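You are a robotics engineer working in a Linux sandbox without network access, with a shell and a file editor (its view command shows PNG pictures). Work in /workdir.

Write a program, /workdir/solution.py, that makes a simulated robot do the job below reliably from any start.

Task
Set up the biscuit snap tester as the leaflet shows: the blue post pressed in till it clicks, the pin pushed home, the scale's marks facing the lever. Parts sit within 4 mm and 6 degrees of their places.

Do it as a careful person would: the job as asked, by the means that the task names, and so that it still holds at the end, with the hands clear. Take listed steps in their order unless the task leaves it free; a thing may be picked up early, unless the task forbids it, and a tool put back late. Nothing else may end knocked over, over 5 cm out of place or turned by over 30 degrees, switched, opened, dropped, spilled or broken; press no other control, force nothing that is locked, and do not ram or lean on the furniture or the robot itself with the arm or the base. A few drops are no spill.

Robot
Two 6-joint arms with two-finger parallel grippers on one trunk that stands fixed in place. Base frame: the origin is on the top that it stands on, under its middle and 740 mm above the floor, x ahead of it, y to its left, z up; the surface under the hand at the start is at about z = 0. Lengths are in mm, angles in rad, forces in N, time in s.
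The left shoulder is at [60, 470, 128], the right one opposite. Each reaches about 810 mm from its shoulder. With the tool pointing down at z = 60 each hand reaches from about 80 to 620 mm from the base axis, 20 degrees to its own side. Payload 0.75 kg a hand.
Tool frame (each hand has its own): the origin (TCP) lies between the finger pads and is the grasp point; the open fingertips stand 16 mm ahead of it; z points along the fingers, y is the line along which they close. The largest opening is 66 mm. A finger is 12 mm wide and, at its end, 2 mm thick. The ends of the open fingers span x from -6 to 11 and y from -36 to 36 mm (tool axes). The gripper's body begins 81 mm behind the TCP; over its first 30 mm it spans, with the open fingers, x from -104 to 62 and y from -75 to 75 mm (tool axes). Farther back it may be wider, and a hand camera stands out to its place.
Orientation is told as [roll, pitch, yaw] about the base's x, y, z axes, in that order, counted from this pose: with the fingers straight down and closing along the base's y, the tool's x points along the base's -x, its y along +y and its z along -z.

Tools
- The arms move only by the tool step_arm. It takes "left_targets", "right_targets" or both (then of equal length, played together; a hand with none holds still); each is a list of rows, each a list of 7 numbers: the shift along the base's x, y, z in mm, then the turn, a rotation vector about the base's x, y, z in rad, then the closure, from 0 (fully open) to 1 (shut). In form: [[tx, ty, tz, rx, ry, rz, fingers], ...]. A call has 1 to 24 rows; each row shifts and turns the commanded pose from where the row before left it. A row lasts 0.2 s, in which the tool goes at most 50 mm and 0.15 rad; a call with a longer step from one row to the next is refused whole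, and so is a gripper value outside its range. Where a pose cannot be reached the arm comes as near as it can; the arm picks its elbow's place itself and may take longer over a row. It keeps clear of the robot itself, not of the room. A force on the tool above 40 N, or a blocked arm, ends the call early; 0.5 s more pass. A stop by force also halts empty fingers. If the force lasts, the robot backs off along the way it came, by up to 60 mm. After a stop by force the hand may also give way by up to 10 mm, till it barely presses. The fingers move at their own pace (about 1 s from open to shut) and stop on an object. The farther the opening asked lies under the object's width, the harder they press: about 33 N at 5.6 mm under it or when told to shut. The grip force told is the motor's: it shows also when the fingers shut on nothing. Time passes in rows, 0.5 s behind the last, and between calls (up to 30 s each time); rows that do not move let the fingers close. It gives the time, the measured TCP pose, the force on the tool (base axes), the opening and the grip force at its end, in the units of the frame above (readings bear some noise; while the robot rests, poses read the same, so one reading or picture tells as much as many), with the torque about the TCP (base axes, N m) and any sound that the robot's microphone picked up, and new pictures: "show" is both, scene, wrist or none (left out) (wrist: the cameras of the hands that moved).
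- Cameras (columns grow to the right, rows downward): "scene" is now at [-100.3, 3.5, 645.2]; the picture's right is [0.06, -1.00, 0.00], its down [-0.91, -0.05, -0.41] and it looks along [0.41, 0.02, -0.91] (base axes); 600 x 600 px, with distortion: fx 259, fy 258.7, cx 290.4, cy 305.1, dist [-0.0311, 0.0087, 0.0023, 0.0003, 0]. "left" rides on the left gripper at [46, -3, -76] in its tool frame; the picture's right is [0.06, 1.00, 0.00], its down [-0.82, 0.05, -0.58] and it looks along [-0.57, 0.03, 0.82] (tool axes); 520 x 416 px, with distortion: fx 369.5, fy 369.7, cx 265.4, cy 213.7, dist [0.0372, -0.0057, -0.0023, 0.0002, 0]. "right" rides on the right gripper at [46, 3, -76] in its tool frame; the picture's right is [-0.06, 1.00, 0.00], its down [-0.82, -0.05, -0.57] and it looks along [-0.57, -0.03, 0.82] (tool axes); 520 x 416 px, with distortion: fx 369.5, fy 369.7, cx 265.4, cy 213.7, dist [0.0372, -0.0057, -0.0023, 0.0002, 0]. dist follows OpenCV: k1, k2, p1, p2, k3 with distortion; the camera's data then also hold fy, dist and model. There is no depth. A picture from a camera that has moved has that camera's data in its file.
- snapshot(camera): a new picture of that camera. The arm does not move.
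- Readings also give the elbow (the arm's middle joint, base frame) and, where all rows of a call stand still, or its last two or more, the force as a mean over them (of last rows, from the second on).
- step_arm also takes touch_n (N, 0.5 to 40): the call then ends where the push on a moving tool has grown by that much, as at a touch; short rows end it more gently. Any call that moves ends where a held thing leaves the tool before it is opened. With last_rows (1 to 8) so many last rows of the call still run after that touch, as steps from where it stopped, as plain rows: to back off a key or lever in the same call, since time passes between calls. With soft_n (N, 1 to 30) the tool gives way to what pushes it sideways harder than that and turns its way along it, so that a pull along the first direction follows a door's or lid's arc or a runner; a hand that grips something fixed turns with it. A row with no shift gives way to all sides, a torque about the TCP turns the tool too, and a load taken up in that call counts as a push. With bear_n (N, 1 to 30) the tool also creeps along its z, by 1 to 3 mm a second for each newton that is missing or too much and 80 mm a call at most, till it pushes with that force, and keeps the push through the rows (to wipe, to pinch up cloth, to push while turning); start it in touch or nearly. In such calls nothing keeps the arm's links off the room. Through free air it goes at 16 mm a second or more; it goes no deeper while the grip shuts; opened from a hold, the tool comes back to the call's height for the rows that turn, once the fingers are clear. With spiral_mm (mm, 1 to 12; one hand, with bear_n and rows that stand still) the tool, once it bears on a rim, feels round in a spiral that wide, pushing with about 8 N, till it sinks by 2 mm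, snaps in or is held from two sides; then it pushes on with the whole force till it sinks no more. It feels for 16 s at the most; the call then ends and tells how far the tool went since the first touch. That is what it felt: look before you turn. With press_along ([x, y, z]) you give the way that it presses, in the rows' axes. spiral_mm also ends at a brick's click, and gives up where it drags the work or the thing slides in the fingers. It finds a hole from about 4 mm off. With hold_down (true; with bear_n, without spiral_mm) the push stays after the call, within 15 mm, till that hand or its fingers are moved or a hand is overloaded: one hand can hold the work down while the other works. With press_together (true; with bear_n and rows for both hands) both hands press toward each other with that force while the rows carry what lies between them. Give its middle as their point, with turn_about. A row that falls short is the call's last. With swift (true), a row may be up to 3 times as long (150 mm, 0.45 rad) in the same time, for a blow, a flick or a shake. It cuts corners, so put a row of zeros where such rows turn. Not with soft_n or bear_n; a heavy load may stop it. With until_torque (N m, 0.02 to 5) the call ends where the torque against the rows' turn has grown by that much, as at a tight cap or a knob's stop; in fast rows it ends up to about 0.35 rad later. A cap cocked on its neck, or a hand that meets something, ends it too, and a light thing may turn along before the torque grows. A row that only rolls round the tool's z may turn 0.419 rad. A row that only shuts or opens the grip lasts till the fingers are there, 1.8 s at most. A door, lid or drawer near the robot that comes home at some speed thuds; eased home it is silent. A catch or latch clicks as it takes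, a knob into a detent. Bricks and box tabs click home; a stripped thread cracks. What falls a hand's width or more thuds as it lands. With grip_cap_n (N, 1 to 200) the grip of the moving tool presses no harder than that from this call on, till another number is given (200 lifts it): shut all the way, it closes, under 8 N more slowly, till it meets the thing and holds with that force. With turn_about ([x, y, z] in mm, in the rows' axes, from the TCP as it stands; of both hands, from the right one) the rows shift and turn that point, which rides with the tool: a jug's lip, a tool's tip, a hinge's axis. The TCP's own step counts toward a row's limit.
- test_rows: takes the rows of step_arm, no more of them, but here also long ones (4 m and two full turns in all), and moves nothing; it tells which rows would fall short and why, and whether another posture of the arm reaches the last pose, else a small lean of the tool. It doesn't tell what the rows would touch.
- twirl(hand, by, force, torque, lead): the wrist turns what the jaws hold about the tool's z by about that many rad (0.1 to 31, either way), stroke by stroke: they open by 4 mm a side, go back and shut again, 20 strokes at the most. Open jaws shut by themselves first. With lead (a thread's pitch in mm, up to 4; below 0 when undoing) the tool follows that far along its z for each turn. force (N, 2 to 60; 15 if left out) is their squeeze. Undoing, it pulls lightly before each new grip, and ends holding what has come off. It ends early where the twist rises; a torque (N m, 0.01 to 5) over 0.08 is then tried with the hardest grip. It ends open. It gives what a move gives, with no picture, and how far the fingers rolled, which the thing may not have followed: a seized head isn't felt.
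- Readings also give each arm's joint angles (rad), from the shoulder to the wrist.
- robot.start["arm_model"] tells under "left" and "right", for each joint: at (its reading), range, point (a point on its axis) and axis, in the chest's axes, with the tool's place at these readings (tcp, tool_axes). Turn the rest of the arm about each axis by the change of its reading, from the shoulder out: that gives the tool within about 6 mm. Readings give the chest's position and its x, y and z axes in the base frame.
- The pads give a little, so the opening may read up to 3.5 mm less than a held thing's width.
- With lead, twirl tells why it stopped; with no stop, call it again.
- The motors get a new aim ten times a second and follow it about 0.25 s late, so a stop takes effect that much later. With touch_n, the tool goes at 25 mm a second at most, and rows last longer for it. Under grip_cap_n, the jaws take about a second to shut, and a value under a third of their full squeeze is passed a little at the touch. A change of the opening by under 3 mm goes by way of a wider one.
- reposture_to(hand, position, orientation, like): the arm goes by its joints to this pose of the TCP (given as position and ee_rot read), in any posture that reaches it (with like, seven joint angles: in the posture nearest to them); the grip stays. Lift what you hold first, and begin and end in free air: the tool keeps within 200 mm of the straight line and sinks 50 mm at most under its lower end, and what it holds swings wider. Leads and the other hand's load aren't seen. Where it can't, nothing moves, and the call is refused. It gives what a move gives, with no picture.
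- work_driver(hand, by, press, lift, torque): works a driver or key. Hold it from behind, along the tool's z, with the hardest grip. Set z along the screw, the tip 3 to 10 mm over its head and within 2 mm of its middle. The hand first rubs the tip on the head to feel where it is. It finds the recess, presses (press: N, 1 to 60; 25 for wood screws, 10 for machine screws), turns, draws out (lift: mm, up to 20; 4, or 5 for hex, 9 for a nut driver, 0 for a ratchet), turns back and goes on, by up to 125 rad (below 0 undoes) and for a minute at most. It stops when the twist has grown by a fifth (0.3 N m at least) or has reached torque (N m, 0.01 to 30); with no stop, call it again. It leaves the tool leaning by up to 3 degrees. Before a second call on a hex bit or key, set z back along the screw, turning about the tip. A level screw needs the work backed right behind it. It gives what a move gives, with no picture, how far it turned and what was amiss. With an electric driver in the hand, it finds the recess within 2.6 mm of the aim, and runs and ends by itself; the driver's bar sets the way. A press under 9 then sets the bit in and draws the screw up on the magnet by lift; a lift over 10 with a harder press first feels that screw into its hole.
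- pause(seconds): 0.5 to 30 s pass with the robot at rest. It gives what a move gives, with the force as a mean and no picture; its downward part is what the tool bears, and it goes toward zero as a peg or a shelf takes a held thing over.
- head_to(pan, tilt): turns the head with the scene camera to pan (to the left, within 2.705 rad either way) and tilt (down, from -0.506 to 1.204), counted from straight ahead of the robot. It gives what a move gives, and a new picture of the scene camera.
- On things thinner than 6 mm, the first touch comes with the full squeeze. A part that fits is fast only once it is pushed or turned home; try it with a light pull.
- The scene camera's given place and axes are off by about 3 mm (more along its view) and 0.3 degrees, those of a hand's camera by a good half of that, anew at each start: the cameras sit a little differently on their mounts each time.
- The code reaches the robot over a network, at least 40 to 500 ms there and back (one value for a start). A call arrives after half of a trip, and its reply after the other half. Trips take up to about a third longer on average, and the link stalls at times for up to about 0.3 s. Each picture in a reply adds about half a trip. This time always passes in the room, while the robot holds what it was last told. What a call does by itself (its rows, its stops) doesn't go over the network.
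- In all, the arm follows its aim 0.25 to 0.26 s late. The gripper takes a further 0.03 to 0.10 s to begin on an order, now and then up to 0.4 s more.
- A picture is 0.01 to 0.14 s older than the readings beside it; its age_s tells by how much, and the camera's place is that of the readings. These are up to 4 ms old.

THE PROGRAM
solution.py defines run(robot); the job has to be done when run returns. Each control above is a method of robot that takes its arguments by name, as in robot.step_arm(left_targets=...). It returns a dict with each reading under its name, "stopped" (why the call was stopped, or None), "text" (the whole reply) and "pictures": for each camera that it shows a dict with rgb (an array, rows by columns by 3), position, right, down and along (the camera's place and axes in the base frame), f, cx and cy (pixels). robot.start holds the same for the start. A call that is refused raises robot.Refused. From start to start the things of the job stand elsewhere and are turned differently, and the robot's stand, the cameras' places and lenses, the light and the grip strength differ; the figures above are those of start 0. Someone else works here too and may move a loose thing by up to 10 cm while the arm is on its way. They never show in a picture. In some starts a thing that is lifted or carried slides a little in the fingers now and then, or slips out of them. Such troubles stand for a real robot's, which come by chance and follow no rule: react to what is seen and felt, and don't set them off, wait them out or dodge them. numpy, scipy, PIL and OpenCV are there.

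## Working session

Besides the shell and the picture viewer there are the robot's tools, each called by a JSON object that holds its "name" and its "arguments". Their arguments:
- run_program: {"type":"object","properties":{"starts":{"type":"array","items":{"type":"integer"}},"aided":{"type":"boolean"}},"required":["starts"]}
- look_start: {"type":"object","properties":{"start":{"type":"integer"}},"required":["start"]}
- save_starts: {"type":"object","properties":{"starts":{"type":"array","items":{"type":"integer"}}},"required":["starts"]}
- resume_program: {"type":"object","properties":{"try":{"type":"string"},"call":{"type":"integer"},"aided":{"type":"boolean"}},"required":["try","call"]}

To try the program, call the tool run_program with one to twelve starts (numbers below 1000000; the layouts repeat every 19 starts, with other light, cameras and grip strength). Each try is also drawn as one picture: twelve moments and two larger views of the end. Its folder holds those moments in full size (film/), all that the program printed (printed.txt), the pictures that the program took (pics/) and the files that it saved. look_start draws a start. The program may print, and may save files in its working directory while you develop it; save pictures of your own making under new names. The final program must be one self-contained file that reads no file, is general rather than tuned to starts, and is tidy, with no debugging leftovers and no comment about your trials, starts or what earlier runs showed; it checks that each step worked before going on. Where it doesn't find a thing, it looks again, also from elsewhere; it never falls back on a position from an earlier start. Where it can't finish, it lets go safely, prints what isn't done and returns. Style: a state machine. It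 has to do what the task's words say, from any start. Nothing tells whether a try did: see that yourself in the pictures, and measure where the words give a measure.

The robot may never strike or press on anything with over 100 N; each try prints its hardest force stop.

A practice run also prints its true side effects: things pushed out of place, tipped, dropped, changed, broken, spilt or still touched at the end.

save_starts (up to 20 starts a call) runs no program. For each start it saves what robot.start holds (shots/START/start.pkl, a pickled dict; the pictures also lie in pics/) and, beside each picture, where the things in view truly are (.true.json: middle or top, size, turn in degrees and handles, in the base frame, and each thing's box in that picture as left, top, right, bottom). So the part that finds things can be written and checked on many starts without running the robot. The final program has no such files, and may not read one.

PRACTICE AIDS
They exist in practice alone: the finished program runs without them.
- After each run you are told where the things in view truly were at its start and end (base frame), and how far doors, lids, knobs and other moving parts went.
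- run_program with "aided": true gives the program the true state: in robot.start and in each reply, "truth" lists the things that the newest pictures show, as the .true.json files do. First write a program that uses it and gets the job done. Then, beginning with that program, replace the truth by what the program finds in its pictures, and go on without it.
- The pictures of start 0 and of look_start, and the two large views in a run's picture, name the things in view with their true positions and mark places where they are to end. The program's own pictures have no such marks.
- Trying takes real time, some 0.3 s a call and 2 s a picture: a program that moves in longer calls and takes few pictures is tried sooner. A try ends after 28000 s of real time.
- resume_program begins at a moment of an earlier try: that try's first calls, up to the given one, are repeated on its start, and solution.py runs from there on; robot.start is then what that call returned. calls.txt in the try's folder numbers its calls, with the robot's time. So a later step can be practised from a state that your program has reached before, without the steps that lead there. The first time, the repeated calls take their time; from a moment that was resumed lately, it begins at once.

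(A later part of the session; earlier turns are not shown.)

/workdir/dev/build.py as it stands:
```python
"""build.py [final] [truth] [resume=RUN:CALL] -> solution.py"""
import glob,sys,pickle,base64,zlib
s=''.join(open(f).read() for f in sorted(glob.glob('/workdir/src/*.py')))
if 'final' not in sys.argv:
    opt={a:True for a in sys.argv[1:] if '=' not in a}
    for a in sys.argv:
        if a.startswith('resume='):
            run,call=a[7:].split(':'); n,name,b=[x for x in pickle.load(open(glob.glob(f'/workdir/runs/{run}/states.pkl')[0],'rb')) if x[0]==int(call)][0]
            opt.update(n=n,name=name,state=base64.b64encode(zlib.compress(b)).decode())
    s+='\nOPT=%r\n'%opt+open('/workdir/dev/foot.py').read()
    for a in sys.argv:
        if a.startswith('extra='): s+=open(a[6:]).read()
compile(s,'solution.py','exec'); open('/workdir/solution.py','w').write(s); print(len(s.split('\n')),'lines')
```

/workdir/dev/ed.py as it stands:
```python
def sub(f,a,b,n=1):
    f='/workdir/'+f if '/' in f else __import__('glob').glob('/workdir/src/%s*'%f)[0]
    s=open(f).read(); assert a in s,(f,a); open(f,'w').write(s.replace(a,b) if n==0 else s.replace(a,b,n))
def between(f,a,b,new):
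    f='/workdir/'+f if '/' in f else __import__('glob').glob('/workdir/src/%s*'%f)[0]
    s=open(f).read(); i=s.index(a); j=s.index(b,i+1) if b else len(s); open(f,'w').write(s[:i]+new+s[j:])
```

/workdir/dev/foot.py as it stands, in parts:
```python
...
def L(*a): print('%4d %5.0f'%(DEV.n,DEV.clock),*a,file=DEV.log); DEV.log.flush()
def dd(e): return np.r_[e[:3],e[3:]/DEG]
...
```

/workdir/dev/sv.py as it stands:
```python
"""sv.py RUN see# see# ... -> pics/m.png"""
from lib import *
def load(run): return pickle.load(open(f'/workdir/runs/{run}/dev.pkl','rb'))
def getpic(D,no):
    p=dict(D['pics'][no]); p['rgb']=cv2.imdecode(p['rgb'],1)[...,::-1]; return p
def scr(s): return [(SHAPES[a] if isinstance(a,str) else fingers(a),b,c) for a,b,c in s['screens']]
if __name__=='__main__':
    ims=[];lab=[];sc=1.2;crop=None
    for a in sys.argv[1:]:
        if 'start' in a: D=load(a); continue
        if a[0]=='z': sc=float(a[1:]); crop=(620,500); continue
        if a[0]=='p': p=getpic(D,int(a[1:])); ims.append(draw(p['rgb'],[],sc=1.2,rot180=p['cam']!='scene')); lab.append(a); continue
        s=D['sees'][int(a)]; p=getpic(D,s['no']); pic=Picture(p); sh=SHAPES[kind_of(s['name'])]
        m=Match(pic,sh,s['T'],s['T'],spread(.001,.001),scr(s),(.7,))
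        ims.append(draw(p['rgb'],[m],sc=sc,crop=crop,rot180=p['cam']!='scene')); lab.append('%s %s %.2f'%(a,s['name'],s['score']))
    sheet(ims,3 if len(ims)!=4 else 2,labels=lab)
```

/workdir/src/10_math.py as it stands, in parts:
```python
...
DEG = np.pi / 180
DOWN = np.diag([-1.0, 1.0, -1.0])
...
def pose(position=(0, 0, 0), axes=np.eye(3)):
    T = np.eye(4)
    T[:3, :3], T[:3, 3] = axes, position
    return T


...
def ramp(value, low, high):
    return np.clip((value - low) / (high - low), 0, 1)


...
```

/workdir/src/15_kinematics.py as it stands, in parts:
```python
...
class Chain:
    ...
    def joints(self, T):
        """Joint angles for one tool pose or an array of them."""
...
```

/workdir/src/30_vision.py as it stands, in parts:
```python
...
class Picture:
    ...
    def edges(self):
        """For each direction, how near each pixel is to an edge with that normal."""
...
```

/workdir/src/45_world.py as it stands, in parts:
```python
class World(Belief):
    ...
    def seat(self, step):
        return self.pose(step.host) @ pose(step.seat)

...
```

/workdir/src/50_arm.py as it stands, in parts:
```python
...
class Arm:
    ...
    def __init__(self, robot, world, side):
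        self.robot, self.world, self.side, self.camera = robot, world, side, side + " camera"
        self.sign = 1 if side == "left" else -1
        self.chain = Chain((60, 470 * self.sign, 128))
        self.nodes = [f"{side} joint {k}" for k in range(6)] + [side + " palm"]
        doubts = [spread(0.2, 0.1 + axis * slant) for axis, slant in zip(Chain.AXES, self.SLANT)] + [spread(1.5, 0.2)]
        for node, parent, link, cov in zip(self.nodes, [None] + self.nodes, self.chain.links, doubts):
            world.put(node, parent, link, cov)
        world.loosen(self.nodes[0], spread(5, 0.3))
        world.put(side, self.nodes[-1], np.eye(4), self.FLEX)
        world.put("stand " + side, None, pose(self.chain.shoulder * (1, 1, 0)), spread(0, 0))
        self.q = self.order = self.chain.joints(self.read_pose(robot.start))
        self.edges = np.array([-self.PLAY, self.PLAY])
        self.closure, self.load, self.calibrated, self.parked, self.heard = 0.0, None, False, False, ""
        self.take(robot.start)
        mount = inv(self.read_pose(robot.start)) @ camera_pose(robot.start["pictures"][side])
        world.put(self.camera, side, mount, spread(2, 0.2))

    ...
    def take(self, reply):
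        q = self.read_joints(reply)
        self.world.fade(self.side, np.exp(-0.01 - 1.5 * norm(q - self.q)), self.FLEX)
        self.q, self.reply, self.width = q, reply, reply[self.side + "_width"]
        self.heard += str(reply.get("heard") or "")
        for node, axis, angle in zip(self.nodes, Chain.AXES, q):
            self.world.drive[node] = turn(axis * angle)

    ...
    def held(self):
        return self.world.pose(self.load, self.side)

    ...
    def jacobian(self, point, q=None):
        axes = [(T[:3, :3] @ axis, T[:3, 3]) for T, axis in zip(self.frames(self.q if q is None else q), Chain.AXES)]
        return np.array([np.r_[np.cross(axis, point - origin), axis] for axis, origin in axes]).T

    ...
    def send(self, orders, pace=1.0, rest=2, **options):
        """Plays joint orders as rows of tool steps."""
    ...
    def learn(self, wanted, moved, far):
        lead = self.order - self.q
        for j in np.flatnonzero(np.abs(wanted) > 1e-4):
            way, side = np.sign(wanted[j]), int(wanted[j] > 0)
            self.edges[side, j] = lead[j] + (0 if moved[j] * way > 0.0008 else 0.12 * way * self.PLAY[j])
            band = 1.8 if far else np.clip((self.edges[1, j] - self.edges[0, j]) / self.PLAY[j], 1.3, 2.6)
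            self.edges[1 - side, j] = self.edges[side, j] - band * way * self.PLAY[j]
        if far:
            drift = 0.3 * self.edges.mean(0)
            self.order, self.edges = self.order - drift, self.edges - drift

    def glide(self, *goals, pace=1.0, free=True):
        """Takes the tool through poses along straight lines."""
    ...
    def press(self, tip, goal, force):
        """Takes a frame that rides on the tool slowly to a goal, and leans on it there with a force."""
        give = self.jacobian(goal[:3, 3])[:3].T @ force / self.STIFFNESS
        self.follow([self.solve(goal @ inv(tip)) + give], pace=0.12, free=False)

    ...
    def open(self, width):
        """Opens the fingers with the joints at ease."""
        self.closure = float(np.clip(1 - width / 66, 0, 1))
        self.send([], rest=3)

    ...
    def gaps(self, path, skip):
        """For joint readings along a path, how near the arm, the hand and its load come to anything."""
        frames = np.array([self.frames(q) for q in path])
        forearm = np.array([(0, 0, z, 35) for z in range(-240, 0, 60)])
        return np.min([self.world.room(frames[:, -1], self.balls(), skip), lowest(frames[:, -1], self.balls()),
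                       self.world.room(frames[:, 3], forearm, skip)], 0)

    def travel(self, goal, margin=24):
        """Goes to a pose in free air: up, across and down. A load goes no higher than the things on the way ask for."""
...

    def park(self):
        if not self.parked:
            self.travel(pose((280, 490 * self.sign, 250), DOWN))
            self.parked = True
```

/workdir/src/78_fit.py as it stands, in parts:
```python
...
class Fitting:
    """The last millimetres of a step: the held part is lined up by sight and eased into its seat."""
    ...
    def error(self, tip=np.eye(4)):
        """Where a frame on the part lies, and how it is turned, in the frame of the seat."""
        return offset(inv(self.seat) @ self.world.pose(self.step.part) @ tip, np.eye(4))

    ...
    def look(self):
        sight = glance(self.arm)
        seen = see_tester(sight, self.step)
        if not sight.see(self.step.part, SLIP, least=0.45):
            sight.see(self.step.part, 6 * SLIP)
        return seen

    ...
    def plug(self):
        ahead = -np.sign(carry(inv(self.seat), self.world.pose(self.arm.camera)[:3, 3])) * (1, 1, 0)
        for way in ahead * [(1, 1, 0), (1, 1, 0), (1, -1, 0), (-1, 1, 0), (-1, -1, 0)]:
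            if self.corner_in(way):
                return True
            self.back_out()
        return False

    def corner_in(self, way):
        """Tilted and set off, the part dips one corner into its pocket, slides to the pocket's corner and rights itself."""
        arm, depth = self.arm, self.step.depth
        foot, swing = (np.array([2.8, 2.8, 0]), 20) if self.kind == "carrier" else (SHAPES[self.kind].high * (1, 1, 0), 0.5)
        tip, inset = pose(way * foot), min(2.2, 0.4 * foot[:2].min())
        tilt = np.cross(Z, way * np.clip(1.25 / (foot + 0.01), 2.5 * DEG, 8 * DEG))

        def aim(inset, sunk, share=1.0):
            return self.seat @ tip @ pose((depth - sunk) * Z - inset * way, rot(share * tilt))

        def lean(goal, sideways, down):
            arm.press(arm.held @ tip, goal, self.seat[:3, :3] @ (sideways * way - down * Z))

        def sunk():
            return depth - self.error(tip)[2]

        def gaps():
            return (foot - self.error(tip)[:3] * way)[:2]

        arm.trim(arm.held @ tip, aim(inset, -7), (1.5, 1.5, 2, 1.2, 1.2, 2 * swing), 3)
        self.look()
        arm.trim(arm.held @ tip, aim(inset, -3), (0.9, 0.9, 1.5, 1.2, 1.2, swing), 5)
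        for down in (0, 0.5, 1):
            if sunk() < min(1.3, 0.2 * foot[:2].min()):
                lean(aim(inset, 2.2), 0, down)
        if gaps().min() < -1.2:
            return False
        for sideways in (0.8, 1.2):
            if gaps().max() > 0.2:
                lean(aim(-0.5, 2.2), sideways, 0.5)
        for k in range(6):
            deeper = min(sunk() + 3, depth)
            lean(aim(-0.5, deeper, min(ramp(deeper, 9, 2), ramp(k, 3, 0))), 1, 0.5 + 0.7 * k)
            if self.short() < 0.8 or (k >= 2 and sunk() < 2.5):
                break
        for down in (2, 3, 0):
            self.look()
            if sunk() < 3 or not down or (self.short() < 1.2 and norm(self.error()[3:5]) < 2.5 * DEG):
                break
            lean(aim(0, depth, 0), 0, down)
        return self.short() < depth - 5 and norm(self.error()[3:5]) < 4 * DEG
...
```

```bash
cd /workdir && python3 - <<'E'
import pickle,numpy as np
np.set_printoptions(precision=2,suppress=True,linewidth=200)
for m in pickle.load(open('runs/011_start11/dev.pkl','rb'))['moves']:
    if 419<=m['n']<=427 or m['n']==440: print(m['n'],m['path'][-1],m['o'],m['q'])
E
python3 dev/sv.py 011_start3 189 195 202 011_start4 189 196 011_start11 284
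```

```text
419 [ 1.15  0.97  0.5  -0.3   1.66  2.68] [ 1.16  1.01  0.5  -0.3   1.64  2.69] [ 1.16  1.03  0.41 -0.31  1.69  2.67]
421 [1.02 0.98 0.41 0.09 1.64 2.53] [1.03 0.95 0.41 0.03 1.62 2.56] [ 1.08  1.03  0.25 -0.11  1.69  2.62]
422 [1.   1.07 0.25 0.11 1.74 2.57] [0.99 1.03 0.26 0.15 1.67 2.55] [ 1.08  1.03  0.23 -0.11  1.66  2.61]
423 [1.   1.03 0.34 0.11 1.7  2.58] [0.94 1.02 0.36 0.29 1.69 2.53] [1.   0.96 0.39 0.12 1.65 2.59]
424 [1.02 0.96 0.48 0.07 1.6  2.56] [0.96 0.95 0.46 0.23 1.64 2.5 ] [1.02 0.88 0.52 0.07 1.58 2.56]
426 [0.98 0.88 0.66 0.14 1.5  2.54] [0.94 0.87 0.6  0.26 1.55 2.51] [0.99 0.82 0.62 0.14 1.52 2.56]
427 [1.01 0.82 0.77 0.07 1.41 2.54] [0.98 0.81 0.77 0.15 1.43 2.5 ] [1.01 0.76 0.77 0.07 1.41 2.54]
440 [ 1.04  0.56  1.25 -0.15  1.06  2.59] [ 1.03  0.68  1.24 -0.12  1.08  2.58] [ 1.06  0.55  1.26 -0.14  1.05  2.6 ]
```

View /workdir/pics/m.png

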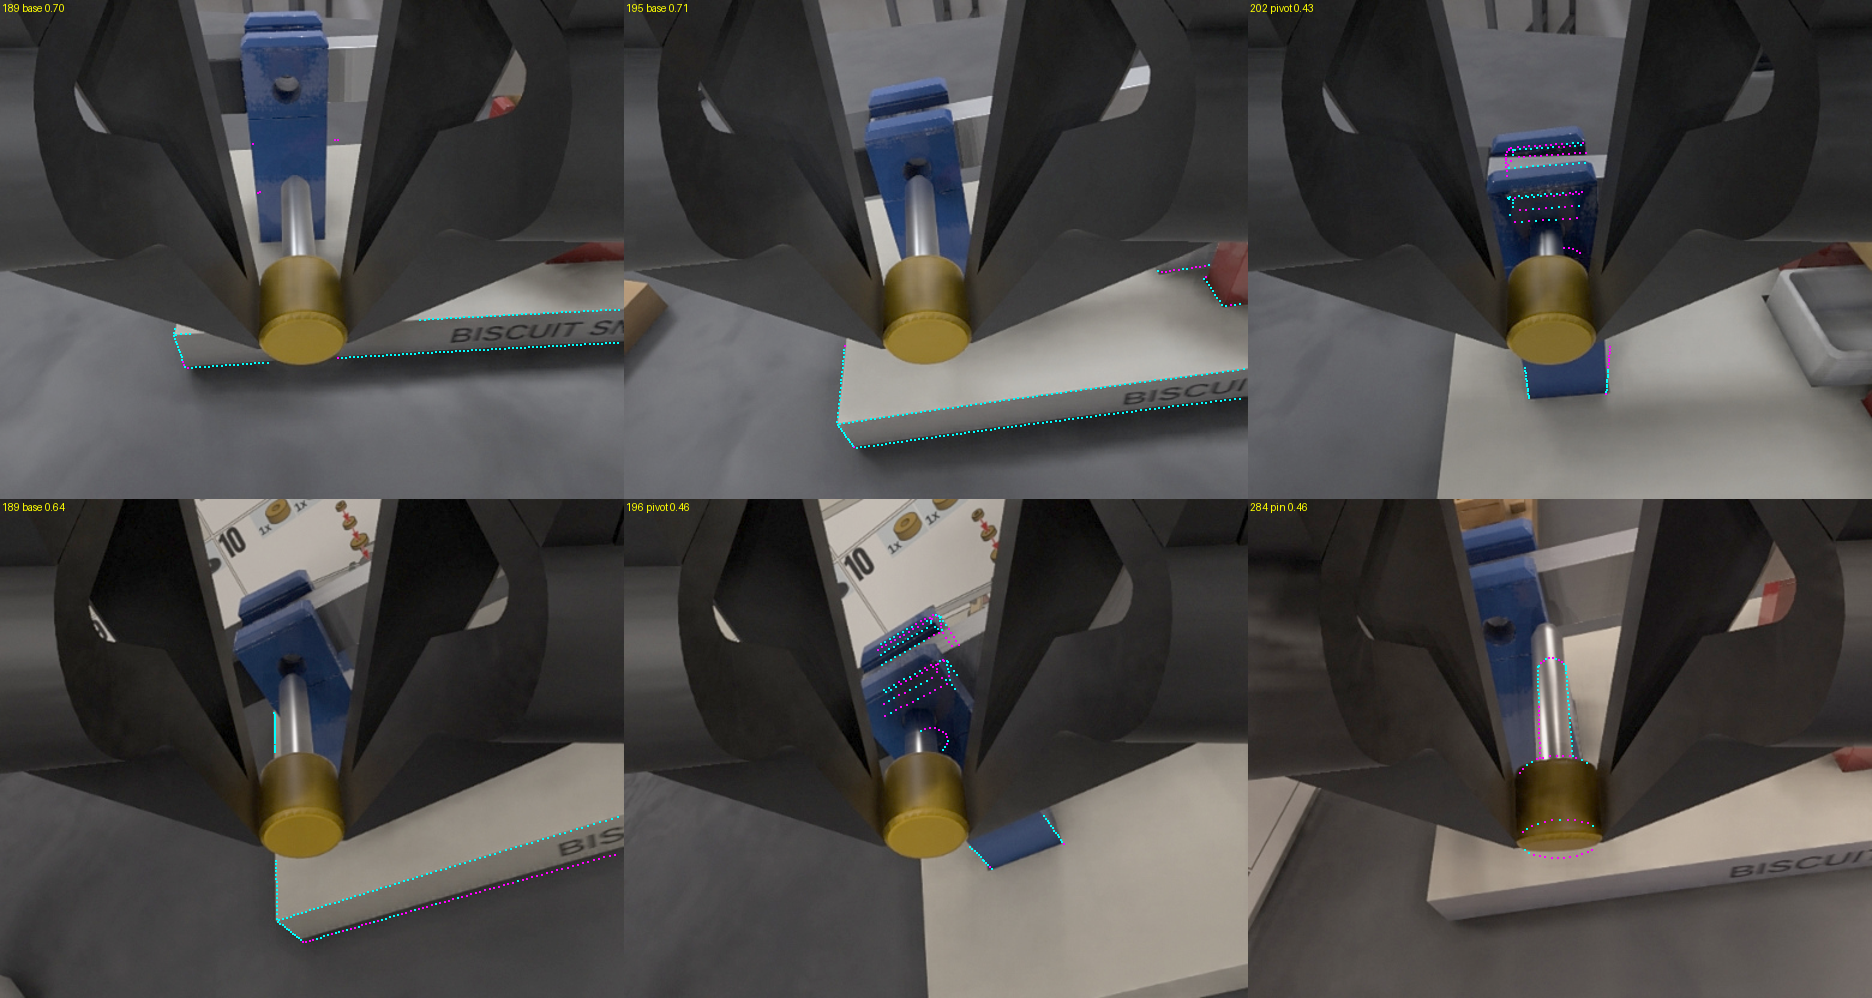

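```bash
cd /workdir && for s in 3 4 8 11 12; do dev/lp 011_start$s 1 999 all | sed -n '/CARRY lever/,/FIT lever/p' | grep '#.* lever' | head -2; done; dev/lp 011_start8 225 300 | sed -n '/FIT lever/,/SET_DOWN/p' | grep -v '#.*\(support\|guide\|base\)' | cut -c1-120; dev/lp 011_start12 300 472 | sed -n '/FIT carrier/,/seat/p;/FIT large/,/seat/p;/CARRY medium/,/SET_DOWN/p' | grep -v '#.*\(scale\|guide\|base\)' | head -80 | cut -c1-120
```

```text
240 #163 p52 lever .92 s1 l463 [1.1 -.5 .6 -.1 .6 .2]
215 #153 p49 lever .85 s1 l484 [-.8 .6 .4 0 -.1 0]
215 #154 p49 lever wide .84 s0 l477 [-1.3 .6 .5 0 -.2 0]
230 #171 p52 lever .87 s2 l488 [.7 .6 -.4 .4 1.6 -.2]
230 #172 p52 lever wide .80 s1 l485 [3.3 .6 .4 .1 1.2 -.2]
390 #251 p71 lever .73 s2 l494 [.4 -.6 -.6 2.3 0 -.2]
390 #252 p71 lever wide .85 s2 l519 [2.3 -.8 -3.5 -.7 4.9 .1]
232 #158 p49 lever .89 s0 l483 [.3 .2 .4 0 .2 -.3]
232 #159 p49 lever wide .89 s0 l485 [.5 .3 .5 -.1 .3 -.3]
230 FIT lever right
232 trim 2 c .5 [-2.9 -2.2 8.7 2.6 2.1 -.5] -> [0 .5 -.1 .5 -.4 0]
233 #174 p53 pivot .00 s0 l0 [0 0 0 0 0 0]
233 #178 p53 lever .88 s1 l513 [.4 0 -.6 0 .1 0]
237 trim 4 c .6 [.5 .5 3.6 .5 -.2 0] -> [-.6 -.1 .3 -.1 -.1 .1]
239 trim 2 c .6 [-.6 -.1 17.3 -.1 -.1 .1] -> [-.6 -.4 .4 -1 0 -.1]
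240 #181 p54 pivot .00 s0 l0 [0 0 0 0 0 0]
240 #185 p54 lever .83 s8 l493 [.9 .1 0 -.2 .9 .2]
245 trim 5 c 2.5 [-1.4 -.3 6.1 -.6 2.2 0] -> [-1.5 .1 -.9 -.1 0 -.3]
245 RELEASE lever right
247 open 26.0 26.5
249 CHECK lever right
250 #189 p55 pivot .00 s0 l0 [0 0 0 0 0 0]
250 #193 p55 lever .87 s1 l798 [.1 .7 -.5 .2 -.3 .3]
250 seat [2.1 .7 -3.3 .4 -1.1 .3]
250 CHOOSE lever right
250 plan lever right w 12 lean 4 cost .0 [275.9 -10.9 81.5] spot None
250 APPROACH lever right
253 #195 p56 lever .87 s3 l570 [3.2 1.5 -1.7 -.2 -.1 .2]
253 plan lever right w 12 lean 4 cost .0 [272.9 -9.7 80] spot None
253 GRASP lever right
254 trim 0 c .9 [0 -.6 -4.5 .4 0 .3] -> [0 -.6 -4.5 .4 0 .3]
256 #197 p57 lever .77 s12 l665 [3.6 -.3 -1.2 -2.5 1.2 0]
262 trim 6 c 1.4 [11.2 -1.8 -3.4 1.8 .9 .2] -> [1.3 -.4 -1.1 .2 -.2 -.1]
263 shut 11.6 32.8
264 CARRY lever right
266 #200 p58 pivot .00 s0 l0 [0 0 0 0 0 0]
266 #204 p58 lever .87 s4 l559 [3.8 1 .6 -.2 .8 .4]
266 FIT lever right
267 trim 1 c .8 [3.2 .2 16 .3 .9 .3] -> [.7 .8 -.1 .3 -.1 -.1]
268 #207 p59 pivot .92 s0 l38 [-.6 -.1 .2 .1 0 0]
268 #211 p59 lever .87 s1 l560 [1 0 .2 -.1 .1 0]
269 trim 1 c .6 [.7 .7 4 .3 0 -.2] -> [.2 .4 -.4 0 0 -.1]
272 trim 3 c 1.0 [.2 .4 16.6 0 0 -.1] -> [-1 0 -.9 -1.1 .3 0]
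273 #214 p60 pivot .61 s2 l87 [-1.3 -.2 .8 .3 .3 -.1]
273 #218 p60 lever .59 s10 l511 [-.5 0 -.4 -.8 .6 .2]
278 trim 5 c 1.1 [.5 .2 3.6 -2.4 8.6 0] -> [-.6 .6 -.2 -.1 0 .2]
278 RELEASE lever right
280 open 26.0 26.5
282 CHECK lever right
283 #221 p61 pivot .91 s2 l654 [-.3 .2 -1.1 -.2 -.2 -.1]
283 #225 p61 lever .85 s5 l739 [.1 1.5 -.1 1.4 .2 .5]
283 seat [0 1.1 0 1.1 .1 .3]
283 CHOOSE lever right
283 plan pin right w 18 lean 5 cost 4.5 [388.2 -299.9 45.5] spot [140 -70 8.9]
283 APPROACH pin right
285 #227 p62 holder .88 s12 l1446 [3 .7 -1.2 .2 .9 .1]
285 #229 p62 pin .75 s2 l417 [-.2 .4 .9 -.9 0 -.3]
285 #231 p62 medium .00 s0 l0 [0 0 0 0 0 0]
285 plan pin right w 18 lean 4 cost 4.6 [389.5 -301.6 46] spot [140 -70 8.9]
285 GRASP pin right
287 trim 1 c .3 [.5 .2 -5.3 -.1 .2 0] -> [-.3 -.4 0 0 .1 .1]
289 #232 p63 pin .76 s2 l524 [-.1 -.2 .6 -.9 0 -.1]
290 trim 1 c .9 [-.2 -.4 -4.1 -.2 -.9 -.3] -> [.8 .1 .4 -.3 -.4 .2]
291 shut 16.3 33.1
292 CARRY pin right
294 #234 p64 pin .82 s0 l356 [.1 -.2 .5 -.4 0 -.3]
294 SET_DOWN pin right
326 FIT carrier right
328 trim 2 c .9 [-1.9 -1 -2.4 8.2 -3.7 -3.3] -> [.7 1.4 .9 .4 -.3 .7]
329 #248 p69 lever .00 s0 l0 [0 0 0 0 0 0]
329 #249 p69 carrier .82 s2 l626 [0 0 0 0 0 -3]
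334 trim 5 c 2.4 [.3 1.1 4.3 .6 -.3 -2.1] -> [-.5 1.1 -3.6 .2 .3 -1.7]
335 push [2.6 6 12.7 -8.2 7.9 .2]
336 push [4.3 8.1 11.7 -6.7 6.6 .5]
337 push [3.9 8.2 11.4 -5.4 5 .6]
338 push [3.5 8.5 11.4 -2.5 2.4 .6]
339 #255 p70 lever .00 s0 l0 [0 0 0 0 0 0]
339 #256 p70 carrier .78 s1 l636 [.1 .1 -.1 0 .2 .2]
343 trim 2 c .5 [4.2 7.1 4.4 5.1 -5.2 1.2] -> [0 -.8 .8 -.5 -.6 -5.7]
344 #262 p71 lever .00 s0 l0 [0 0 0 0 0 0]
344 #263 p71 carrier .79 s0 l626 [0 0 0 0 0 .3]
346 trim 2 c .6 [-.2 -1.2 5 -.5 -.5 -5.4] -> [-.4 0 .9 0 -.2 -6.5]
347 push [-.3 0 10.9 -7.9 7.8 -.3]
348 push [.9 4.9 10.6 -7.6 8 0]
349 push [1.9 6.9 6.7 -4.2 4.7 0]
350 push [1.8 7.5 .6 -.1 .6 .2]
351 #269 p72 lever .00 s0 l0 [0 0 0 0 0 0]
351 #270 p72 carrier .59 s17 l645 [-.1 -.2 -.6 -.6 .8 .9]
352 push [.2 3.9 -.6 .4 .3 -.2]
353 #276 p73 lever .00 s0 l0 [0 0 0 0 0 0]
353 #277 p73 carrier .80 s2 l653 [-.2 .1 -.1 .1 .5 -.5]
353 RELEASE carrier right
355 open 22.0 21.9
357 CHECK carrier right
358 #282 p74 lever .76 s4 l103 [-.2 .7 -.1 .1 0 .5]
358 #283 p74 carrier .84 s2 l483 [1.2 .4 -.5 .7 .4 0]
358 seat [.4 .2 0 .5 .3 0]
372 FIT large left
374 trim 2 c .9 [-1.4 1.6 22.7 0 -.3 -.5] -> [.8 -.1 1.8 -.1 .3 .2]
375 #304 p79 carrier .91 s0 l190 [-.2 .1 .3 -.1 -.1 0]
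375 #305 p79 large .85 s0 l756 [0 .1 .1 .1 .1 -.2]
377 trim 2 c .8 [.8 -.2 6 .1 .4 .1] -> [-.5 .1 -.2 .2 -.2 1.7]
378 push [.9 -.2 42.5 -.3 .5 .2]
379 push [1.3 .4 34.3 0 -.1 .1]
380 push [2 .7 26.7 0 -.3 0]
381 push [1.6 .8 18.2 .1 -.2 0]
382 push [2.8 -.9 9.6 -.2 -.2 0]
383 push [1.9 1.2 1.2 -.2 -.1 0]
383 RELEASE large left
385 open 58.7 58.2
387 CHECK large left
388 #310 p80 carrier .79 s8 l543 [.9 1 -.3 -.4 0 0]
388 #311 p80 large .90 s2 l461 [.6 .6 -.7 .3 .5 0]
388 seat [.5 .6 -.4 .2 .4 0]
400 CARRY medium right
403 #323 p83 large .86 s3 l220 [.7 .4 -1 .2 -.2 0]
403 #324 p83 medium .75 s3 l553 [-.6 -1.4 -.5 0 1 -.3]
403 FIT medium right
406 trim 3 c 1.8 [2.3 -6.9 6.8 -.6 3.3 -.5] -> [0 -.8 3.7 -.4 -.2 -.2]
407 #329 p84 large .89 s0 l241 [.2 0 -.3 .2 .1 .1]
407 #330 p84 medium .73 s0 l553 [0 0 -.1 0 0 -.4]
413 trim 6 c 2.4 [.2 -.7 8.3 -.2 -.2 -.2] -> [-.9 .7 -3.6 -.2 -.1 -1.8]
414 push [1.4 2.9 30 .3 -.7 -.3]
415 push [1.4 1.7 30.2 -.1 -.7 .2]
416 push [1.3 1.3 30 -.1 -.7 -.1]
417 push [1.3 1.7 30.1 .1 -.8 -.1]
418 push [1.3 .9 29.8 -.1 -1.1 -.1]
419 push [.7 .2 32.2 -.3 -.9 -.1]
420 push [.8 1.6 34.9 0 -.9 -.1]
421 push [1 1.2 38.3 -.1 -.9 -.1]
422 push [1 .5 42 -.3 -1 -.1]
423 push [1.4 1.6 47.5 0 -1.2 -.2]
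425 CARRY medium right
427 #332 p85 medium .84 s1 l554 [-.3 .1 .2 -.1 -.1 -.1]
427 SET_DOWN medium right
445 CARRY medium right
448 #347 p89 large .84 s15 l196 [.2 -2 -.4 .1 -.1 .2]
448 #348 p89 medium .72 s2 l563 [-.5 -1.2 0 .3 1.1 -.5]
448 FIT medium right
451 trim 3 c 3.0 [3.2 -2.3 7.9 .1 3.4 -.4] -> [-.2 3.6 -2.3 .1 -.1 -1.4]
452 #353 p90 large .89 s3 l238 [.3 -.8 -.4 0 -.2 0]
452 #354 p90 medium .67 s0 l563 [-.1 0 0 0 .1 -.5]
457 trim 5 c .5 [-.4 3.7 2.2 .1 0 -1.7] -> [-.3 .3 -.3 -.4 -.4 -4]
458 push [.5 .4 29.8 -.1 -.5 -.2]
459 !! step_arm None {'heard': 'pop'} []
459 push [-.9 1.1 24.1 .2 -.4 -.2]
460 push [-1.7 .3 18.6 .1 -.2 -.2]
```

```bash
cd /workdir && dev/lp 011_start4 195 222 all | grep '#.*lever' | cut -c1-100; dev/lp 011_start8 212 231 all | grep '#.*lever'| cut -c1-100; python3 dev/sv.py 011_start4 $(dev/lp 011_start4 195 222 | grep '#.*lever' | awk '{print substr($2,2)}' | sed -n '1p;2p;4p') 011_start8 $(dev/lp 011_start8 212 240 | grep '#.*lever' | awk '{print substr($2,2)}' | sed -n '1p;4p') 193
```

```text
206 #144 p47 lever .94 s1 l700 [-2.9 .2 -.3 0 -.5 0]
209 #146 p48 lever .85 s2 l790 [-2.3 -.1 -.4 -.4 0 0]
209 #147 p48 lever wide .82 s1 l789 [-3.1 -.1 -.7 -.3 .1 0]
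215 #153 p49 lever .85 s1 l484 [-.8 .6 .4 0 -.1 0]
215 #154 p49 lever wide .84 s0 l477 [-1.3 .6 .5 0 -.2 0]
219 #160 p50 lever .83 s0 l484 [-.3 .1 0 0 -.1 0]
219 #161 p50 lever wide .82 s0 l483 [-.7 .1 0 0 -.1 0]
222 #167 p51 lever .48 s15 l474 [0 .1 -1.8 .2 .6 .4]
222 #168 p51 lever wide .74 s7 l526 [-1.2 .3 -7.9 0 9.9 0]
215 #163 p50 lever .95 s1 l897 [1.2 .1 -.4 0 .5 .1]
219 #165 p51 lever .95 s2 l779 [.5 -.1 0 -.1 -.5 0]
230 #171 p52 lever .87 s2 l488 [.7 .6 -.4 .4 1.6 -.2]
230 #172 p52 lever wide .80 s1 l485 [3.3 .6 .4 .1 1.2 -.2]
```

View /workdir/pics/m.png

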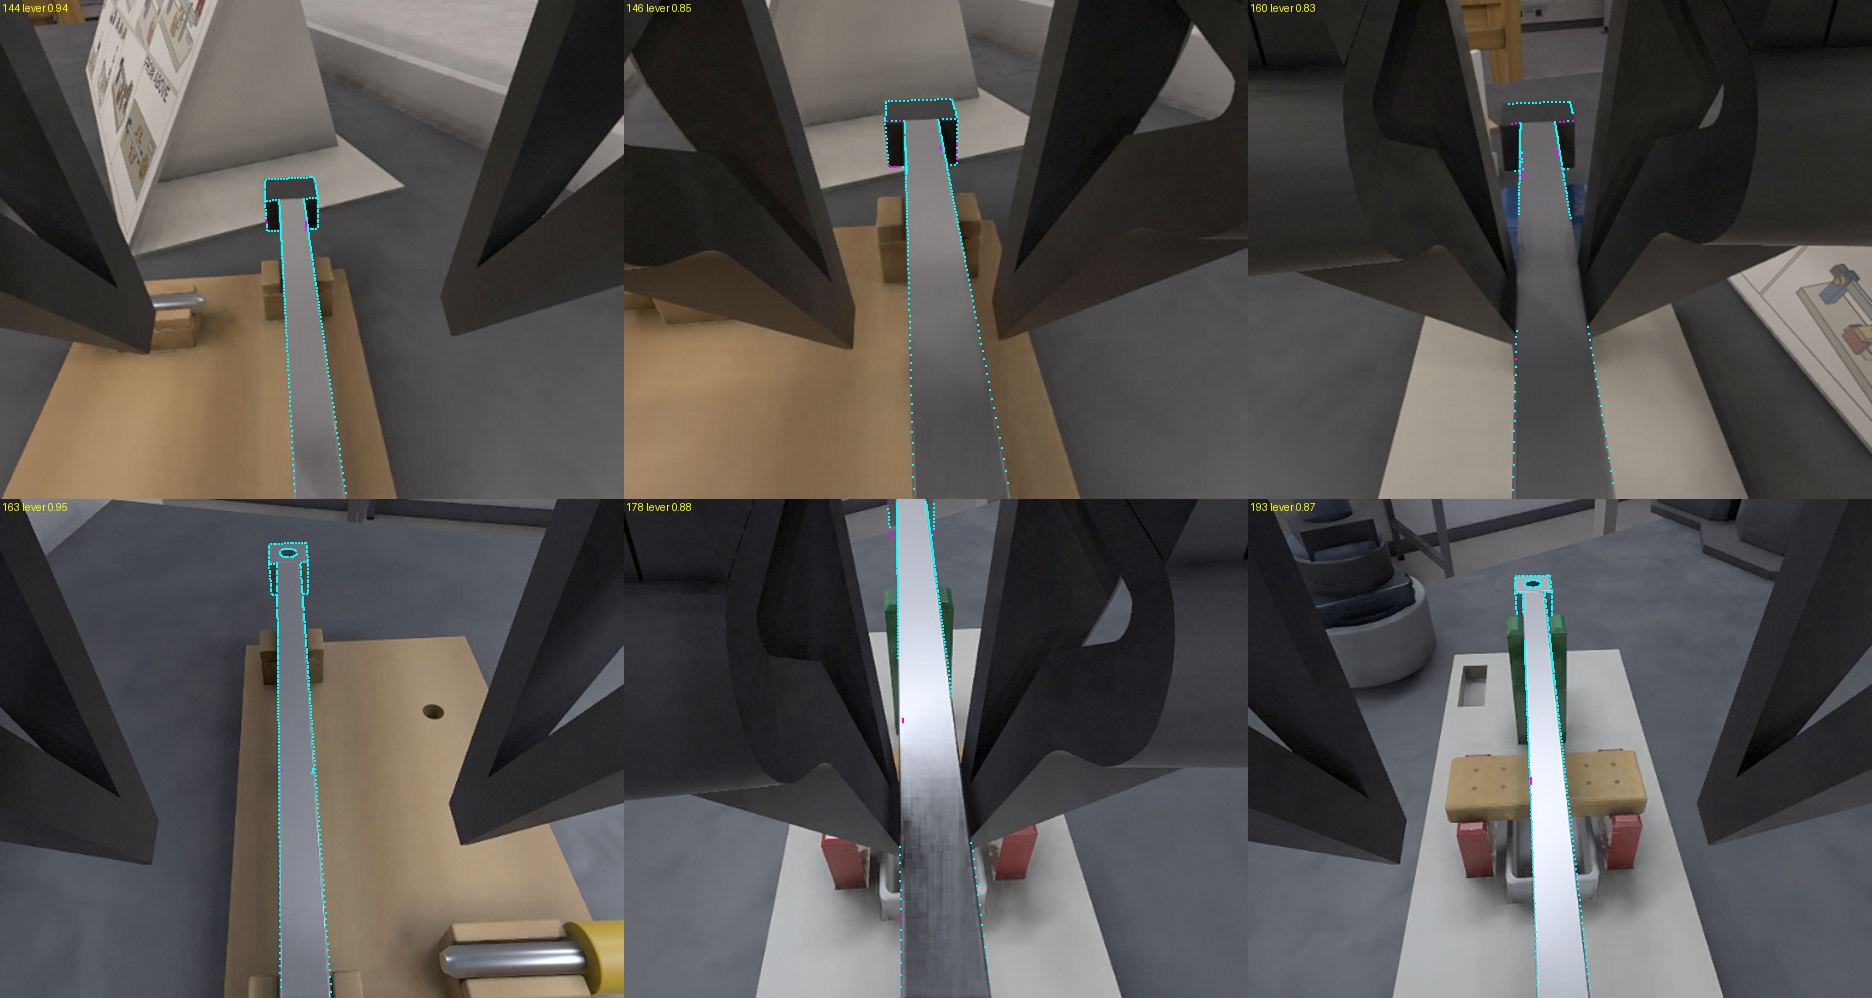

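```bash
cd /workdir
python3 - <<'E'
import sys; sys.path.insert(0,'/workdir/dev')
from ed import *
sub('50','''        if far:
            drift = 0.3 * self.edges.mean(0)
            self.order, self.edges = self.order - drift, self.edges - drift
''','')
between('50','    def park(self):',None,'''    def park(self):
        """Goes out of the way. The last step is ordered by pose, so that the arm's aim is known exactly."""
        if not self.parked:
            goal = pose((280, 490 * self.sign, 250), DOWN)
            self.travel(goal)
            self.take(self.robot.reposture_to(hand=self.side, position=goal[:3, 3].tolist(), orientation=[0, 0, 0],
                                              like=list(self.reply[self.side + "_joint angles"])))
            self.order, self.edges, self.parked = self.chain.joints(goal), np.array([-self.PLAY, self.PLAY]), True


''')
between('78','        tilt = np.cross','\n        def aim','''        tilt = np.cross(Z, way * np.minimum(np.where(foot < foot.max(), 1.75, 1.25) / (foot + 0.01), 9 * DEG))
''')
between('78','        for down in (0, 0.5, 1):','        for k in range(6)','''        for down in (0.3, 1):
            if sunk() < min(1.6, 0.2 * foot[:2].min()):
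                lean(aim(inset, 3.5), 0, down)
        for sideways in (0.5, 1.2):
            if gaps().max() > 0.2 and gaps().min() > -1.2:
                lean(aim(-0.5, 3.5), sideways, 1.2)
        if gaps().min() < -1.2 and sunk() < 0.8:
            return False
''')
sub('78','1, 0.5 + 0.7 * k)','0.8 * ramp(sunk(), 8, 3), 1 + 0.6 * k)')
E
cat > dev/xp.py <<'E'
STEPS=(STEPS[1],STEPS[3],STEPS[4])
for _s in STEPS: _s.marks=()
def click(s):
    if not s.plug(): return False
    arm=s.arm; L('EXP heard',arm.heard)
    def go(way,top,step,want):
        for f in np.arange(step,top,step):
            arm.heard=''; q=arm.q; T=arm.pose@arm.held@pose((0,0,52))
            give=arm.jacobian(T[:3,3])[:3].T@(f*way)/arm.STIFFNESS
            arm.send([q0+arm.edges.mean(0)+give],pace=.12)
            L('EXP',want,way,f,arm.heard,dd(s.error()),arm.reply[arm.side+'_mean force'])
            if want in arm.heard: return True
    def snap():
        s.look()
        for f in (0,2,4,6,9,12,16,20):
            arm.heard=''; arm.press(arm.held,s.seat,-f*Z); L('EXP press',f,arm.heard)
            if 'snap' in arm.heard: break
    if 'snap' not in arm.heard: snap()
    for way in (Z,s.seat[:3,1],s.seat[:3,0]):
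        q0=arm.q
        if go(way,22,1.5,'pop'): snap()
    return True
Fitting.click=click
E
python3 dev/build.py truth extra=dev/xp.py
```

```text
1997 lines
```

{"name": "run_program", "arguments": {"starts": [11,3,2], "aided": true}}

```text
start 11: the program ran to its end; ended at 379 s after 171 calls; force stops 0; side effects: none; picture: runs/012_start11/film.png
truly, at the start (base frame, mm): tester base middle [250.0, -30.0, 10.0], turned 180.0 degrees; guide post middle [337.0, 297.0, 43.0], turned -121.0 degrees; biscuit support middle [91.0, 97.0, 23.0], turned 3.0 degrees; biscuit support middle [525.0, 444.0, 23.0], turned 149.0 degrees; crumb cup middle [391.0, 467.0, 14.0], turned 12.0 degrees; scale plate middle [203.0, 300.0, 50.0], turned -80.0 degrees; finger biscuit middle [248.0, 424.0, 19.0], turned -91.0 degrees; lever arm middle [456.0, -324.0, 37.0], turned -92.0 degrees; pivot pin middle [393.0, -253.0, 34.0], turned -92.0 degrees; weight carrier middle [227.0, -228.0, 30.0], turned -8.0 degrees; large weight middle [51.0, -148.0, 6.0], turned 110.0 degrees; medium weight middle [325.0, -175.0, 6.0], turned 150.0 degrees; small weight middle [247.0, 116.0, 5.0], turned -126.0 degrees; pivot post middle [328.0, 196.0, 44.0], turned 11.0 degrees; leaflet middle [587.0, 90.0, 133.0], turned -98.0 degrees; biscuit rest middle [248.0, 424.0, 7.0], turned -91.0 degrees
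truly, at the end (base frame, mm): tester base middle [244.0, -28.0, 10.0], turned -180.0 degrees; guide post middle [176.0, -29.0, 51.0], turned 1.0 degrees; biscuit support middle [244.0, -59.0, 31.0], turned 1.0 degrees; biscuit support middle [525.0, 444.0, 23.0], turned 149.0 degrees; crumb cup middle [391.0, 467.0, 14.0], turned 12.0 degrees; scale plate middle [203.0, 300.0, 50.0], turned -80.0 degrees; finger biscuit middle [248.0, 424.0, 19.0], turned -91.0 degrees; lever arm middle [456.0, -324.0, 37.0], turned -92.0 degrees; pivot pin middle [393.0, -253.0, 34.0], turned -92.0 degrees; weight carrier middle [227.0, -228.0, 30.0], turned -8.0 degrees; large weight middle [51.0, -148.0, 6.0], turned 110.0 degrees; medium weight middle [325.0, -175.0, 6.0], turned 150.0 degrees; small weight middle [247.0, 116.0, 5.0], turned -126.0 degrees; pivot post middle [359.0, -27.0, 52.0], turned -179.0 degrees; biscuit rest middle [248.0, 424.0, 7.0], turned -91.0 degrees; lever holder middle [421.0, -319.0, 20.0], turned -92.0 degrees
The tester is set up.
calls 171 pics 33 sim 378.6 cpu 87 real 575

start 3: the program ran to its end; ended at 281 s after 125 calls; force stops 0; side effects: none; picture: runs/012_start3/film.png
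truly, at the start (base frame, mm): tester base middle [205.0, 48.0, 10.0], turned 109.0 degrees; guide post middle [219.0, 288.0, 43.0], turned -127.0 degrees; biscuit support middle [369.0, 2.0, 23.0], turned 70.0 degrees; biscuit support middle [57.0, 263.0, 23.0], turned -65.0 degrees; crumb cup middle [325.0, 561.0, 14.0], turned -153.0 degrees; scale plate middle [250.0, 557.0, 50.0], turned 62.0 degrees; finger biscuit middle [260.0, 445.0, 19.0], turned -99.0 degrees; lever arm middle [354.0, -315.0, 37.0], turned -92.0 degrees; pivot pin middle [291.0, -244.0, 34.0], turned -92.0 degrees; weight carrier middle [111.0, -326.0, 30.0], turned 136.0 degrees; large weight middle [452.0, -261.0, 6.0], turned 29.0 degrees; medium weight middle [152.0, -163.0, 6.0], turned 134.0 degrees; small weight middle [209.0, -153.0, 5.0], turned -6.0 degrees; pivot post middle [360.0, 323.0, 44.0], turned -17.0 degrees; leaflet middle [523.0, 12.0, 133.0], turned -82.0 degrees; lever holder middle [320.0, -310.0, 20.0], turned -92.0 degrees
truly, at the end (base frame, mm): tester base middle [203.0, 49.0, 10.0], turned 108.0 degrees; guide post middle [182.0, 114.0, 51.0], turned -72.0 degrees; biscuit support middle [173.0, 39.0, 31.0], turned 108.0 degrees; biscuit support middle [57.0, 263.0, 23.0], turned -65.0 degrees; crumb cup middle [325.0, 561.0, 14.0], turned -153.0 degrees; scale plate middle [250.0, 557.0, 50.0], turned 62.0 degrees; finger biscuit middle [260.0, 445.0, 19.0], turned -99.0 degrees; lever arm middle [354.0, -315.0, 37.0], turned -92.0 degrees; pivot pin middle [291.0, -244.0, 34.0], turned -92.0 degrees; weight carrier middle [111.0, -326.0, 30.0], turned 136.0 degrees; large weight middle [452.0, -261.0, 6.0], turned 29.0 degrees; medium weight middle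 [152.0, -163.0, 6.0], turned 134.0 degrees; small weight middle [209.0, -153.0, 5.0], turned -6.0 degrees; pivot post middle [238.0, -61.0, 52.0], turned -72.0 degrees; biscuit rest middle [260.0, 445.0, 7.0], turned -99.0 degrees; lever holder middle [320.0, -310.0, 20.0], turned -92.0 degrees
The tester is set up.
calls 125 pics 30 sim 281.1 cpu 73 real 420

start 2: the program ran to its end; ended at 330 s after 140 calls; force stops 0; side effects: none; picture: runs/012_start2/film.png
truly, at the start (base frame, mm): tester base middle [225.0, -64.0, 10.0], turned -97.0 degrees; guide post middle [297.0, 243.0, 43.0], turned -63.0 degrees; biscuit support middle [356.0, 68.0, 23.0], turned 83.0 degrees; biscuit support middle [425.0, 457.0, 23.0], turned 5.0 degrees; crumb cup middle [141.0, 298.0, 14.0], turned 89.0 degrees; scale plate middle [193.0, 159.0, 50.0], turned -179.0 degrees; finger biscuit middle [341.0, 374.0, 19.0], turned -77.0 degrees; lever arm middle [369.0, -376.0, 37.0], turned -77.0 degrees; pivot pin middle [289.0, -324.0, 34.0], turned -77.0 degrees; weight carrier middle [403.0, -13.0, 30.0], turned -30.0 degrees; large weight middle [176.0, -349.0, 6.0], turned 82.0 degrees; medium weight middle [514.0, -325.0, 6.0], turned 16.0 degrees; small weight middle [575.0, -246.0, 5.0], turned 171.0 degrees; pivot post middle [275.0, 181.0, 44.0], turned -10.0 degrees; leaflet middle [574.0, 119.0, 133.0], turned -85.0 degrees; biscuit rest middle [341.0, 374.0, 7.0], turned -77.0 degrees
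truly, at the end (base frame, mm): tester base middle [232.0, -63.0, 10.0], turned -99.0 degrees; guide post middle [221.0, -130.0, 51.0], turned -99.0 degrees; biscuit support middle [262.0, -68.0, 31.0], turned 81.0 degrees; biscuit support middle [425.0, 457.0, 23.0], turned 5.0 degrees; crumb cup middle [141.0, 298.0, 14.0], turned 89.0 degrees; scale plate middle [193.0, 159.0, 50.0], turned -179.0 degrees; finger biscuit middle [341.0, 374.0, 19.0], turned -77.0 degrees; lever arm middle [369.0, -376.0, 37.0], turned -77.0 degrees; pivot pin middle [289.0, -324.0, 34.0], turned -77.0 degrees; weight carrier middle [403.0, -13.0, 30.0], turned -30.0 degrees; large weight middle [176.0, -349.0, 6.0], turned 82.0 degrees; medium weight middle [514.0, -325.0, 6.0], turned 16.0 degrees; small weight middle [575.0, -246.0, 5.0], turned 171.0 degrees; pivot post middle [250.0, 51.0, 52.0], turned 81.0 degrees; lever holder middle [334.0, -381.0, 20.0], turned -77.0 degrees; biscuit rest middle [341.0, 374.0, 7.0], turned -77.0 degrees
The tester is set up.
calls 140 pics 28 sim 329.6 cpu 65 real 468
```

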